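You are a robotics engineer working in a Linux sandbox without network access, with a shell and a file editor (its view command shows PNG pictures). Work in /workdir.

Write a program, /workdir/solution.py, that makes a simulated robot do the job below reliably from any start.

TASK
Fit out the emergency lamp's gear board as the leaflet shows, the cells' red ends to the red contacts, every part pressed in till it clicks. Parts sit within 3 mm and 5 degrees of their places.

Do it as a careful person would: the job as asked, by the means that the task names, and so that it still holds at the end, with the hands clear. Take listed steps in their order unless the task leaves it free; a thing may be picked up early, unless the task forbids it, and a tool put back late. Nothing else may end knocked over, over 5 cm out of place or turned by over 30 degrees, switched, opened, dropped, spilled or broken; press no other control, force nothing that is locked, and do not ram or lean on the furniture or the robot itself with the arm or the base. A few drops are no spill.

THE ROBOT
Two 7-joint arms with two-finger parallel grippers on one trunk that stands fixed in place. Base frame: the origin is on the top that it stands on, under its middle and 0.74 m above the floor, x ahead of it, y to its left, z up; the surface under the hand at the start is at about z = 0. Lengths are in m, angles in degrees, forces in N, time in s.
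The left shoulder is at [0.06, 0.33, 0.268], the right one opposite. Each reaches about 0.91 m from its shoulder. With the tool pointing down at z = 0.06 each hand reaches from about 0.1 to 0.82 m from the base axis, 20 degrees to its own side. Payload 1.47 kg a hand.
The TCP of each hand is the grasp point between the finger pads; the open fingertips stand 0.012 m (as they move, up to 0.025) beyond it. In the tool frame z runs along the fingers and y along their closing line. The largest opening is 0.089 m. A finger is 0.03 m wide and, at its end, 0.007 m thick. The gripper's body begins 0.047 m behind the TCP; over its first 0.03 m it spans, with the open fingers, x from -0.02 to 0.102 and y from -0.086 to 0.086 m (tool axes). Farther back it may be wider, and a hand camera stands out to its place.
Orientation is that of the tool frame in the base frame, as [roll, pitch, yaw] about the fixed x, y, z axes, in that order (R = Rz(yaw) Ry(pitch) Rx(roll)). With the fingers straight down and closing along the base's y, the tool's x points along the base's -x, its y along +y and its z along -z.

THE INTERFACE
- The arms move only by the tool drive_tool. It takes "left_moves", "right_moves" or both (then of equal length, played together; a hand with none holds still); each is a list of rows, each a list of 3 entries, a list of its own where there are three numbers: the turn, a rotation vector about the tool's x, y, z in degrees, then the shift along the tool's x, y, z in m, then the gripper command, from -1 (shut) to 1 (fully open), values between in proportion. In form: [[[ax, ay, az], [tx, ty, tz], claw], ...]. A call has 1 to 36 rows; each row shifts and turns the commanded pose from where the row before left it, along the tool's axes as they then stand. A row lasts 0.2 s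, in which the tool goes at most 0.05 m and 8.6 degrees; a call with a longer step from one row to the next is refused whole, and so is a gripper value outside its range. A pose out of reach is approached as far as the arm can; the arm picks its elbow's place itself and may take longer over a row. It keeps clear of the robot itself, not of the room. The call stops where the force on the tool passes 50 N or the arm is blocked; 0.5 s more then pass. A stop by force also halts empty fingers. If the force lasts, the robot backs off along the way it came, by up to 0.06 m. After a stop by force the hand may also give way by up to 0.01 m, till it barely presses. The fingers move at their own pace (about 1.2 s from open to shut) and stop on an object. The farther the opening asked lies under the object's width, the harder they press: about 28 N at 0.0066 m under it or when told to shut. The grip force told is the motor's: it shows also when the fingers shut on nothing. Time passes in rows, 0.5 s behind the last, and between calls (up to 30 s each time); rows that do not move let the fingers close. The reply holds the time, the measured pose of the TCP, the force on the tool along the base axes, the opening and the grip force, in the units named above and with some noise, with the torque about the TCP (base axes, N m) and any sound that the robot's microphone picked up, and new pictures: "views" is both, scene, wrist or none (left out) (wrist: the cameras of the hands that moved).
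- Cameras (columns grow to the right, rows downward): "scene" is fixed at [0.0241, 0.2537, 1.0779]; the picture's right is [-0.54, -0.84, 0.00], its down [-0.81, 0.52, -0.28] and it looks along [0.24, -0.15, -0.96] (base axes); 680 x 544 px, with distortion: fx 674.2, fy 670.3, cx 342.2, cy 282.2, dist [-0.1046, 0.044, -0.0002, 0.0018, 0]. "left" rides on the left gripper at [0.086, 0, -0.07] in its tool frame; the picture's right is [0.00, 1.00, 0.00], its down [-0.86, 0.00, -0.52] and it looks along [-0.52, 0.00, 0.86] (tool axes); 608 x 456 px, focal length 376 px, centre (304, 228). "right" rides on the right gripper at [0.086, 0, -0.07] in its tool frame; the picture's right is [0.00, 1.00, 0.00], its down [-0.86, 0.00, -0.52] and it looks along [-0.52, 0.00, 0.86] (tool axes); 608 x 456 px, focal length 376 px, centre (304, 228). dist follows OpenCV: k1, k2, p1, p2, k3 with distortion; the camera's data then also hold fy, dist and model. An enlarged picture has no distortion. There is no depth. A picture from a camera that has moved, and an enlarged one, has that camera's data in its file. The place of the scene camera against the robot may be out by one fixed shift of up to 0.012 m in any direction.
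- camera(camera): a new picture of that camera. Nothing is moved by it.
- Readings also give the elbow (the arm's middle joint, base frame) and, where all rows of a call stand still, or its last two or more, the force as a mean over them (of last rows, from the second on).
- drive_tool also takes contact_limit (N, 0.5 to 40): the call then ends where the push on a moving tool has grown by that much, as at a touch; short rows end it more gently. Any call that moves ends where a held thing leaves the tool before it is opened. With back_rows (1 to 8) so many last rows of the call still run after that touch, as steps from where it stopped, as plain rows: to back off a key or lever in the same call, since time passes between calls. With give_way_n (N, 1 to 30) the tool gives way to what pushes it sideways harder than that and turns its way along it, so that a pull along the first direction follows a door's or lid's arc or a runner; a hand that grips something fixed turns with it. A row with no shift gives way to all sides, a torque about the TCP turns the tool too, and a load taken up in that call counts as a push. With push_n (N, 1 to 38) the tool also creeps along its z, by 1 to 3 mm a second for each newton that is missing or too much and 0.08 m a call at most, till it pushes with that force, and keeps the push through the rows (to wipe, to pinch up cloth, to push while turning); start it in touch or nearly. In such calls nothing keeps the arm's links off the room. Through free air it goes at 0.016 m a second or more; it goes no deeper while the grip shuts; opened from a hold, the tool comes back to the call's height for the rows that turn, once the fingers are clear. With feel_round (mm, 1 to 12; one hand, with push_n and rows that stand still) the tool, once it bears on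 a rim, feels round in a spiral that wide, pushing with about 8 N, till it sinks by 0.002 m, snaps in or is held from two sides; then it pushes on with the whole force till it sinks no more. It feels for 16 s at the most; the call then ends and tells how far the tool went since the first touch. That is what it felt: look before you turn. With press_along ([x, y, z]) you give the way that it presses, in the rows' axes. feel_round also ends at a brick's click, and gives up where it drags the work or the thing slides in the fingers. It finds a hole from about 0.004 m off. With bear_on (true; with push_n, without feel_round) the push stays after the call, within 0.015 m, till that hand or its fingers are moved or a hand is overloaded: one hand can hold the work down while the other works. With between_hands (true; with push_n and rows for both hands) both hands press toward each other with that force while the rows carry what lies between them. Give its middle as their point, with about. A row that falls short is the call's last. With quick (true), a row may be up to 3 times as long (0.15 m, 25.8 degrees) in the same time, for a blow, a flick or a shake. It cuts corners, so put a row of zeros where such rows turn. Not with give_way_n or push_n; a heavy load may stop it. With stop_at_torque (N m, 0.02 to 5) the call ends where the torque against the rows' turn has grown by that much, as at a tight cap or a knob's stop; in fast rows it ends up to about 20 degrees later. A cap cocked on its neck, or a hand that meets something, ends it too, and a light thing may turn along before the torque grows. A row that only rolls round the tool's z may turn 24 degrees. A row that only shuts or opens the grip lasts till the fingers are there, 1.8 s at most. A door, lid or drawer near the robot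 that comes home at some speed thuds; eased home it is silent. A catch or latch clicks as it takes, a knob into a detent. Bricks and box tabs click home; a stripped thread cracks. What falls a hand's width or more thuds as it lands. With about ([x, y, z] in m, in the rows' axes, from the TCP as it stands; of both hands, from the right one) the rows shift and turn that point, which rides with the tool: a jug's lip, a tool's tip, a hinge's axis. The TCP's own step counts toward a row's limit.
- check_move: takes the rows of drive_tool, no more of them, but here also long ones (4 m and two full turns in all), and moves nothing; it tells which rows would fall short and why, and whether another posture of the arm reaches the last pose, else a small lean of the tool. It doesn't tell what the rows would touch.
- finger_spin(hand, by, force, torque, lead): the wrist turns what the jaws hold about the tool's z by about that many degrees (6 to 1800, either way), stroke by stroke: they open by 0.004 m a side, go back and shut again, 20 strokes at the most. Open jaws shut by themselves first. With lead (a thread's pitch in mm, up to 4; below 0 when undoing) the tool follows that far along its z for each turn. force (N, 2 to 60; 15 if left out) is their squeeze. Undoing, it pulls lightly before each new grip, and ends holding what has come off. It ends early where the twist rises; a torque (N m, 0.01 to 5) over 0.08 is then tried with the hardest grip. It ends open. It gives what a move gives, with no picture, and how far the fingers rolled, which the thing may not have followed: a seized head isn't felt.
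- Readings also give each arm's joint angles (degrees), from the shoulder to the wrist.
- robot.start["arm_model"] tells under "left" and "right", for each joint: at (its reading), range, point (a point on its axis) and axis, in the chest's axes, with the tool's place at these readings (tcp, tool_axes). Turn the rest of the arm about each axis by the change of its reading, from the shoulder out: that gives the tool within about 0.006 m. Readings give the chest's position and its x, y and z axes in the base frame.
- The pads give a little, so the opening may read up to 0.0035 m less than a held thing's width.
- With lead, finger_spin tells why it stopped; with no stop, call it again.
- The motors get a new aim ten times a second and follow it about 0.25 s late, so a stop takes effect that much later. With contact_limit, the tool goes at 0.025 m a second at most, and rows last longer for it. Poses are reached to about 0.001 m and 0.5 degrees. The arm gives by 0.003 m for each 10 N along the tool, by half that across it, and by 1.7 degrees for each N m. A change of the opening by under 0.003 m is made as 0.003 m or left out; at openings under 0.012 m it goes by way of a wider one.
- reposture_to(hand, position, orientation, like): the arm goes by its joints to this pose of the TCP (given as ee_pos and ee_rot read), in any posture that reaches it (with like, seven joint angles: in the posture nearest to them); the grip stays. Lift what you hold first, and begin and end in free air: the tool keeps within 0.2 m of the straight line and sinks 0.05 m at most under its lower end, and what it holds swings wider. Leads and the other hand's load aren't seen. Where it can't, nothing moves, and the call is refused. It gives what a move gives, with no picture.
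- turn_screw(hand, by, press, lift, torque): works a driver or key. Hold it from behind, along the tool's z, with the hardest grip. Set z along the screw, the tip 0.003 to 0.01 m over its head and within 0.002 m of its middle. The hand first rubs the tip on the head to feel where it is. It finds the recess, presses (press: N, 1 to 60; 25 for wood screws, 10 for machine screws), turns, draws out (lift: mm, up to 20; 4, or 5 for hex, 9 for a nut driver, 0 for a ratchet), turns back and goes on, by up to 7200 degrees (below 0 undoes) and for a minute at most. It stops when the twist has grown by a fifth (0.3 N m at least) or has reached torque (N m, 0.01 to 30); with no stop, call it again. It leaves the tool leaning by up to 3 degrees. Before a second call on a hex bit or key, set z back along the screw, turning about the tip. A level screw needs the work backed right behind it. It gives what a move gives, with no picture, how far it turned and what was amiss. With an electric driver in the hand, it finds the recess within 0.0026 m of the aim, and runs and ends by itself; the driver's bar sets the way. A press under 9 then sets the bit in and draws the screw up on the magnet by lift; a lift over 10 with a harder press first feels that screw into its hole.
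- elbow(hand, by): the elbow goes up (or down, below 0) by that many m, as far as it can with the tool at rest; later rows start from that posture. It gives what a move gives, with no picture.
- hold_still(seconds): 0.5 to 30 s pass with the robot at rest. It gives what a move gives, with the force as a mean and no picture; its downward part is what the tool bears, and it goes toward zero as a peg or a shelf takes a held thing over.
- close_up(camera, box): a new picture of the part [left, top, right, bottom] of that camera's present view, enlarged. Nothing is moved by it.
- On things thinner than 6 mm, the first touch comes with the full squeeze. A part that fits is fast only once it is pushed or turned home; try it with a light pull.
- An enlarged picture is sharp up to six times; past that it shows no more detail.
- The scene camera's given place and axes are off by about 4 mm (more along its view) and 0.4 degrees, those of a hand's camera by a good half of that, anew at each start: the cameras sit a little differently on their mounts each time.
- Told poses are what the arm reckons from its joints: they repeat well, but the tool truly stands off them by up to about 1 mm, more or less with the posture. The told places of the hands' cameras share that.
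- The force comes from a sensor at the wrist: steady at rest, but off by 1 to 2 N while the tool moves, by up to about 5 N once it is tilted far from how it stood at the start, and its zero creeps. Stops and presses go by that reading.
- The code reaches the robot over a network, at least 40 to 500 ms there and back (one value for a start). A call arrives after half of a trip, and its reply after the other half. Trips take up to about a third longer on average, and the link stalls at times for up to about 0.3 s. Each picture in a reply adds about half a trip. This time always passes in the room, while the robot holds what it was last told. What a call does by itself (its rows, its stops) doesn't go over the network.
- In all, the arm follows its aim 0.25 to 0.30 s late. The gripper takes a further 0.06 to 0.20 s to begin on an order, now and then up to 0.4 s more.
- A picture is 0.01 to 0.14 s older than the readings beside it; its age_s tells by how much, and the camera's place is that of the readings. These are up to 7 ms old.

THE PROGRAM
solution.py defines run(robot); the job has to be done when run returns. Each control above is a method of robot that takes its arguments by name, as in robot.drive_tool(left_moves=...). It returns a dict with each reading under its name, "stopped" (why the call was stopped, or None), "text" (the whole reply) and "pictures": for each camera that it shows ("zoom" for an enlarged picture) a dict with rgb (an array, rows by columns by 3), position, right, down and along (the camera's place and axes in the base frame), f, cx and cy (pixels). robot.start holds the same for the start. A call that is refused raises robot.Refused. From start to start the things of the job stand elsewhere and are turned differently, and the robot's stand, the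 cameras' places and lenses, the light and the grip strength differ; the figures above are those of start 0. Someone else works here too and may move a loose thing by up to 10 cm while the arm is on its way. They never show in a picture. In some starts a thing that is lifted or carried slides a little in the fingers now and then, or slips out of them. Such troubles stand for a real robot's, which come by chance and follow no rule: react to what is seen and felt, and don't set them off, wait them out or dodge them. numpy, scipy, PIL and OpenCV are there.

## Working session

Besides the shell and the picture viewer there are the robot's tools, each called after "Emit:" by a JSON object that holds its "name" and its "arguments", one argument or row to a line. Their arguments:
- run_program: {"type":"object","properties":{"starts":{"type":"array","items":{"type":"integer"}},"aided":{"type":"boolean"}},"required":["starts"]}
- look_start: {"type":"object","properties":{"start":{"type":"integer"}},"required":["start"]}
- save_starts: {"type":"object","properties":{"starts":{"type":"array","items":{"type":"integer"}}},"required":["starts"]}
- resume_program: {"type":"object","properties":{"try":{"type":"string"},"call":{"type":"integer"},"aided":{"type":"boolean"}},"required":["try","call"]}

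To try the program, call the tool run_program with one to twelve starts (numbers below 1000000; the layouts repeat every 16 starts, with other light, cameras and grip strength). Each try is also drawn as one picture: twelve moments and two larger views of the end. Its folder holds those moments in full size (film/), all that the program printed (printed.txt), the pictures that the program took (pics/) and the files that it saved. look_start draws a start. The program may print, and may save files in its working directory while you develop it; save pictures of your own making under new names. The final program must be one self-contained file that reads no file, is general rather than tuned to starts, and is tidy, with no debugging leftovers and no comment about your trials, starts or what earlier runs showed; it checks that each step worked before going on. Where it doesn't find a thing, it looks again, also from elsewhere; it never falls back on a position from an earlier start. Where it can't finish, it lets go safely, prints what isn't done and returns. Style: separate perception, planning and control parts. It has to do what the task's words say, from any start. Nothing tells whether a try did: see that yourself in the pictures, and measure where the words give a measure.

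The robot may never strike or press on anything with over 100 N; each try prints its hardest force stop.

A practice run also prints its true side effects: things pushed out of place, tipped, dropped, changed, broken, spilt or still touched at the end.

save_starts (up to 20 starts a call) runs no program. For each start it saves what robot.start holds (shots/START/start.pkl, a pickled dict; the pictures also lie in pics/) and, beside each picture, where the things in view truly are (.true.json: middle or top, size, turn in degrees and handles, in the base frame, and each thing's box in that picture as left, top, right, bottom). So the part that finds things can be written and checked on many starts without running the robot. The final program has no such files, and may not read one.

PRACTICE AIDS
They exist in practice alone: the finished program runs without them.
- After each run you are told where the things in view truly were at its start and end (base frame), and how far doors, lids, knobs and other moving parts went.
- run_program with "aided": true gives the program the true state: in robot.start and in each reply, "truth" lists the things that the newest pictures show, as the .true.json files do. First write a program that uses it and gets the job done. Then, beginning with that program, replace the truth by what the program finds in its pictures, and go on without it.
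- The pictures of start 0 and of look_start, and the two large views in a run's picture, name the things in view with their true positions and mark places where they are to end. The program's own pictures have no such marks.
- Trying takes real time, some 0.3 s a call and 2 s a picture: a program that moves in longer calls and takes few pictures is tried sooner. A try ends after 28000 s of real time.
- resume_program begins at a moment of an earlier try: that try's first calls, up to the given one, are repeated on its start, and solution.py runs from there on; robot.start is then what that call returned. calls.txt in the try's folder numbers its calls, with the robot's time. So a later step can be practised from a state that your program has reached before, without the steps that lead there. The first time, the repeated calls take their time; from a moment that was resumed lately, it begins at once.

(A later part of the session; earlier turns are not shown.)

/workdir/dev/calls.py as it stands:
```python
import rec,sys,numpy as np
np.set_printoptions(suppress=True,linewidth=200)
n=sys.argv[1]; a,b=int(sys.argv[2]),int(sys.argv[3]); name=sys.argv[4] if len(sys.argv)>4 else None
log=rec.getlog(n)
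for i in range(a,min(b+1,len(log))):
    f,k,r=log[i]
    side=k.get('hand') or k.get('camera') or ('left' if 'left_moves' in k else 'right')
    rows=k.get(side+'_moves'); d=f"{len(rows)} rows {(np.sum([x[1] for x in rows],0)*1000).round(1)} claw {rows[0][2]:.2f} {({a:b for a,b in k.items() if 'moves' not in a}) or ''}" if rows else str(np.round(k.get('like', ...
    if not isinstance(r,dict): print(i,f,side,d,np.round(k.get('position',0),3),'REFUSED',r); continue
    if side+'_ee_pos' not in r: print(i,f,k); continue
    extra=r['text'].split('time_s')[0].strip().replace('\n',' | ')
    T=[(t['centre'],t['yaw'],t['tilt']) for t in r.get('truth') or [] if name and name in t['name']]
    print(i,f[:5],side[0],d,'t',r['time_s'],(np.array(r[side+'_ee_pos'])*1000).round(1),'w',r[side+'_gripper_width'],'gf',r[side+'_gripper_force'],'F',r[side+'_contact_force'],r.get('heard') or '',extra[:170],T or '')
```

```bash
cd /workdir/dev && python calls.py 23.7 24 31; python calls.py 23.7 38 44;  python calls.py 23.7 51 66; python calls.py 23.5 20 25; python calls.py 23.5 241 261
```

```text
24 drive r 1 rows [-0.  0.  0.] claw -0.27 {'views': 'wrist'} t 51.3 [119.4 140.9  92.3] w 0.032 gf 0.0 F [0.1, 0.2, 0.2]   
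25 drive r 2 rows [-1.6 -5.6  0.1] claw -0.27  t 53.5 [114.6 144.7  92.3] w 0.032 gf 0.1 F [-0.1, -0.2, 0.3]   
26 drive r 13 rows [-0.5  0.  61.3] claw -0.27 {'contact_limit': 5} t 57.0 [115.3 144.5  31.6] w 0.032 gf 0.1 F [-0.1, 0.1, 0.0]   
27 close_up {'camera': 'right', 'box': [171, 243, 454, 456]}
28 drive r 1 rows [-0.  0.  0.] claw -1.00  t 59.2 [115.  144.3  31.6] w 0.018 gf 28.2 F [0.2, -0.1, 0.2]   
29 drive r 4 rows [  0.6  -0.  -68.4] claw -1.00  t 60.9 [114.9 144.6  99.7] w 0.018 gf 27.9 F [0.0, 0.2, -0.5]   
30 repos r [ 68.   5.   5. 135.  -0.  40. -31.] t 62.9 [159.3 115.3 100. ] w 0.0 gf 22.3 F [2.0, -0.2, -0.1]   
31 repos r [ 64.  24.   9. 103.  -0.  60. -98.] t 69.4 [213.  182.8 115.4] w 0.0 gf 21.7 F [0.5, 0.0, 0.3]   
38 drive r 1 rows [-0.  0.  0.] claw -0.27 {'views': 'wrist'} t 82.6 [159.8 116.2  93.3] w 0.032 gf 0.1 F [0.3, 0.0, 0.2]   
39 drive r 1 rows [2.1 0.5 0.4] claw -0.27  t 84.9 [160.5 117.7  93.1] w 0.032 gf 0.1 F [-0.1, 0.1, 0.3]   
40 drive r 13 rows [ 0.3  0.  62.1] claw -0.27 {'contact_limit': 5} t 88.3 [160.7 117.2  30.1] w 0.032 gf 0.0 F [0.0, -0.1, 0.1]   
41 close_up {'camera': 'right', 'box': [171, 241, 456, 456]}
42 drive r 1 rows [0. 0. 0.] claw -1.00  t 90.6 [160.6 117.4  30.4] w 0.018 gf 27.7 F [-0.1, -0.1, 0.2]   
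43 drive r 4 rows [ -0.3   0.  -68.3] claw -1.00  t 92.2 [160.5 117.5  98. ] w 0.018 gf 28.0 F [0.2, 0.0, -0.2]   
44 repos r [  67.   -0.   -5.  142.   -0.   39. -107.] t 94.2 [186.8  94.3  98.3] w 0.0 gf 22.6 F [0.0, -0.1, 0.4]   
51 drive r 1 rows [ 0. -0.  0.] claw -0.27 {'views': 'wrist'} t 109.5 [185.1 126.6  92.6] w 0.032 gf 0.0 F [0.0, 0.1, 0.2]   
52 drive r 1 rows [1.2 0.4 0.1] claw -0.27  t 111.9 [185.2 127.4  92.4] w 0.032 gf 0.1 F [-0.3, -0.1, 0.1]   
53 drive r 13 rows [ 0.  -0.  61.7] claw -0.27 {'contact_limit': 5} t 115.4 [185.  127.8  31.5] w 0.032 gf 0.0 F [0.0, -0.3, 0.2]   
54 close_up {'camera': 'right', 'box': [174, 242, 457, 454]}
55 drive r 1 rows [ 0. -0.  0.] claw -1.00  t 117.6 [185.  127.9  31.8] w 0.018 gf 27.9 F [0.2, 0.1, 0.4]   
56 drive r 4 rows [ -0.   -0.  -69.3] claw -1.00  t 119.3 [185.5 127.5 100.5] w 0.018 gf 27.8 F [0.1, 0.1, -0.3]   
57 repos r [  67.   -1.   -4.  142.   -0.   39. -107.] t 122.3 [241.8  25.8  93.3] w 0.0 gf 22.5 F [-0.1, 0.1, 0.2]   
58 repos r [ 62.  19.  10. 114.   0.  55. -35.] t 127.4 [215.2 140.3 103.2] w 0.0 gf 22.8 F [0.3, 0.1, 0.3]   
59 repos r [67. 38. 12. 86.  1. 71. 33.] t 129.8 [163.9 228.4  95.6] w 0.0 gf 22.5 F [0.9, -0.2, 0.9]   
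60 drive r 1 rows [-0.  0.  0.] claw -0.27  t 131.5 [163.9 228.4  95.6] w 0.032 gf 0.2 F [0.7, -0.2, 0.7]   
61 drive r 1 rows [-0.  0.  0.] claw -0.27 {'views': 'wrist'} t 132.5 [163.9 228.4  95.6] w 0.032 gf 0.1 F [1.0, -0.1, 0.7]   
62 drive r 3 rows [-15.8   0.1   4.6] claw -0.27  t 135.9 [152.3 216.1  96.7] w 0.032 gf 0.0 F [1.6, 0.1, 1.3]   
63 drive r 14 rows [33.1  0.  56.4] claw -0.27 {'contact_limit': 5} t 139.0 [152.5 217.   53.1] w 0.032 gf 0.0 F [1.7, 0.0, 1.5]   
64 close_up {'camera': 'right', 'box': [177, 86, 460, 299]}
65 drive r 1 rows [-0.  0.  0.] claw -1.00  t 141.2 [152.5 217.   53.3] w 0.0 gf 22.8 F [1.9, 0.1, 1.3]   
66 drive r 1 rows [-0.  0.  0.] claw -0.27  t 142.8 [152.5 217.   53.3] w 0.032 gf 0.0 F [1.9, 0.3, 1.4]   
20 drive r 1 rows [-0.  0.  0.] claw -0.27 {'views': 'wrist'} t 36.7 [186.9 138.2  93.2] w 0.0319 gf 0.1 F [-0.3, -0.1, 0.1]   
21 drive r 1 rows [-1.  -0.4 -0.4] claw -0.27  t 39.1 [185.9 138.5  93.7] w 0.0319 gf 0.0 F [-0.2, -0.1, -0.1]   
22 drive r 13 rows [-3.9  0.  63.2] claw -0.27 {'contact_limit': 5} t 42.4 [186.  138.5  29.1] w 0.0319 gf 0.0 F [-0.3, -0.1, 0.0]   
23 close_up {'camera': 'right', 'box': [130, 107, 487, 375]}
24 drive r 1 rows [0. 0. 0.] claw -1.00  t 44.0 [186.  138.6  29.3] w 0.018 gf 27.9 F [-0.2, 0.2, 0.2]   
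25 drive r 4 rows [  4.1   0.  -67.8] claw -1.00  t 45.5 [186.1 138.7  97.8] w 0.0 gf 15.7 F [-0.4, -0.1, -0.1]   
241 drive r 1 rows [0. 0. 0.] claw -0.30 {'views': 'wrist'} t 350.0 [ 312.6 -275.3   92.6] w 0.0307 gf 0.1 F [-0.3, 0.1, 0.6]   
242 drive r 1 rows [ 2.1 -2.6  0. ] claw -0.30  t 351.7 [ 309.6 -274.1   92.6] w 0.0307 gf 0.1 F [-0.2, 0.1, 0.5]   
243 drive r 11 rows [-0.7 -0.1 54.3] claw -0.30 {'contact_limit': 5} t 354.5 [ 310.  -274.7   39. ] w 0.0307 gf 0.1 F [-0.2, 0.1, 0.5]   
244 close_up {'camera': 'right', 'box': [206, 234, 413, 389]}
245 drive r 1 rows [-0. -0.  0.] claw -1.00  t 356.1 [ 309.9 -274.7   39. ] w 0.0168 gf 27.8 F [-0.3, 0.0, 0.4]   
246 drive r 4 rows [  0.9   0.1 -64.8] claw -1.00  t 357.6 [ 309.9 -274.9  103.9] w 0.0168 gf 24.5 F [0.0, 0.1, 0.3]   
247 repos r [ 55.  -4.  10. 146.   1.  38. -18.] t 360.0 [227.8   7.4  94.1] w 0.0 gf 22.8 F [-0.4, 0.1, 0.3]   
248 repos r [ 15. -21.   4. 160.   1.  41.  18.] t 361.9 [ 346.6 -236.6  105.4] w 0.0 gf 22.4 F [-0.2, 0.1, 0.6]   
249 repos r [-24. -38.  -1. 174.   0.  45.  54.] t 363.5 [ 269.7 -426.2   93. ] w 0.0 gf 22.6 F [-0.3, 0.3, 0.2]   
250 drive r 1 rows [0. 0. 0.] claw -0.30  t 364.9 [ 269.8 -426.2   93. ] w 0.0307 gf 0.1 F [-0.3, 0.2, 0.2]   
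251 drive r 1 rows [0. 0. 0.] claw -0.30 {'views': 'wrist'} t 365.7 [ 269.8 -426.2   93. ] w 0.0307 gf 0.2 F [-0.3, 0.3, 0.3]   
252 drive r 1 rows [-0.6 -0.7  0.2] claw -0.30  t 367.5 [ 270.4 -426.    93.1] w 0.0307 gf 0.0 F [-0.3, 0.1, 0.6]   
253 drive r 11 rows [-0.3 -0.3 53.8] claw -0.30 {'contact_limit': 5} t 370.4 [ 270.  -425.8   38.7] w 0.0307 gf 0.1 F [-0.1, 0.1, 0.4]   
254 close_up {'camera': 'right', 'box': [204, 237, 412, 393]}
255 drive r 1 rows [-0.  0.  0.] claw -1.00  t 372.0 [ 269.9 -425.7   38.7] w 0.0173 gf 28.0 F [-0.1, 0.0, 0.3]   
256 drive r 4 rows [  0.4   0.3 -63.7] claw -1.00  t 373.4 [ 269.8 -425.5  102.5] w 0.0173 gf 27.9 F [-0.2, 0.1, 0.1]   
257 repos r [ 15. -22.   5. 160.   1.  43.  19.] t 375.1 [ 346.  -230.9  111.2] w 0.0173 gf 27.6 F [-0.2, -0.1, 0.1]   
258 repos r [ 55.  -4.  10. 146.   1.  38. -18.] t 377.5 [223.5  11.3  93.4] w 0.0173 gf 27.8 F [-0.1, 0.1, 0.2]   
259 drive r 1 rows [-0. -0.  0.] claw -1.00 {'views': 'wrist'} t 378.3 [223.5  11.4  93.4] w 0.0173 gf 28.2 F [-0.1, 0.1, 0.2]   
260 drive r 1 rows [ 0.5 -0.1 -9.5] claw -1.00  t 380.3 [223.6  12.4 103. ] w 0.0173 gf 28.4 F [-0.1, 0.1, 0.1]   
261 drive r 9 rows [ 0.9 -0.  45. ] claw -1.00 {'contact_limit': 4} t 381.7 [223.3  12.5  78.7] w 0.0 gf 22.5 F [-0.2, 0.2, 0.3]   
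```

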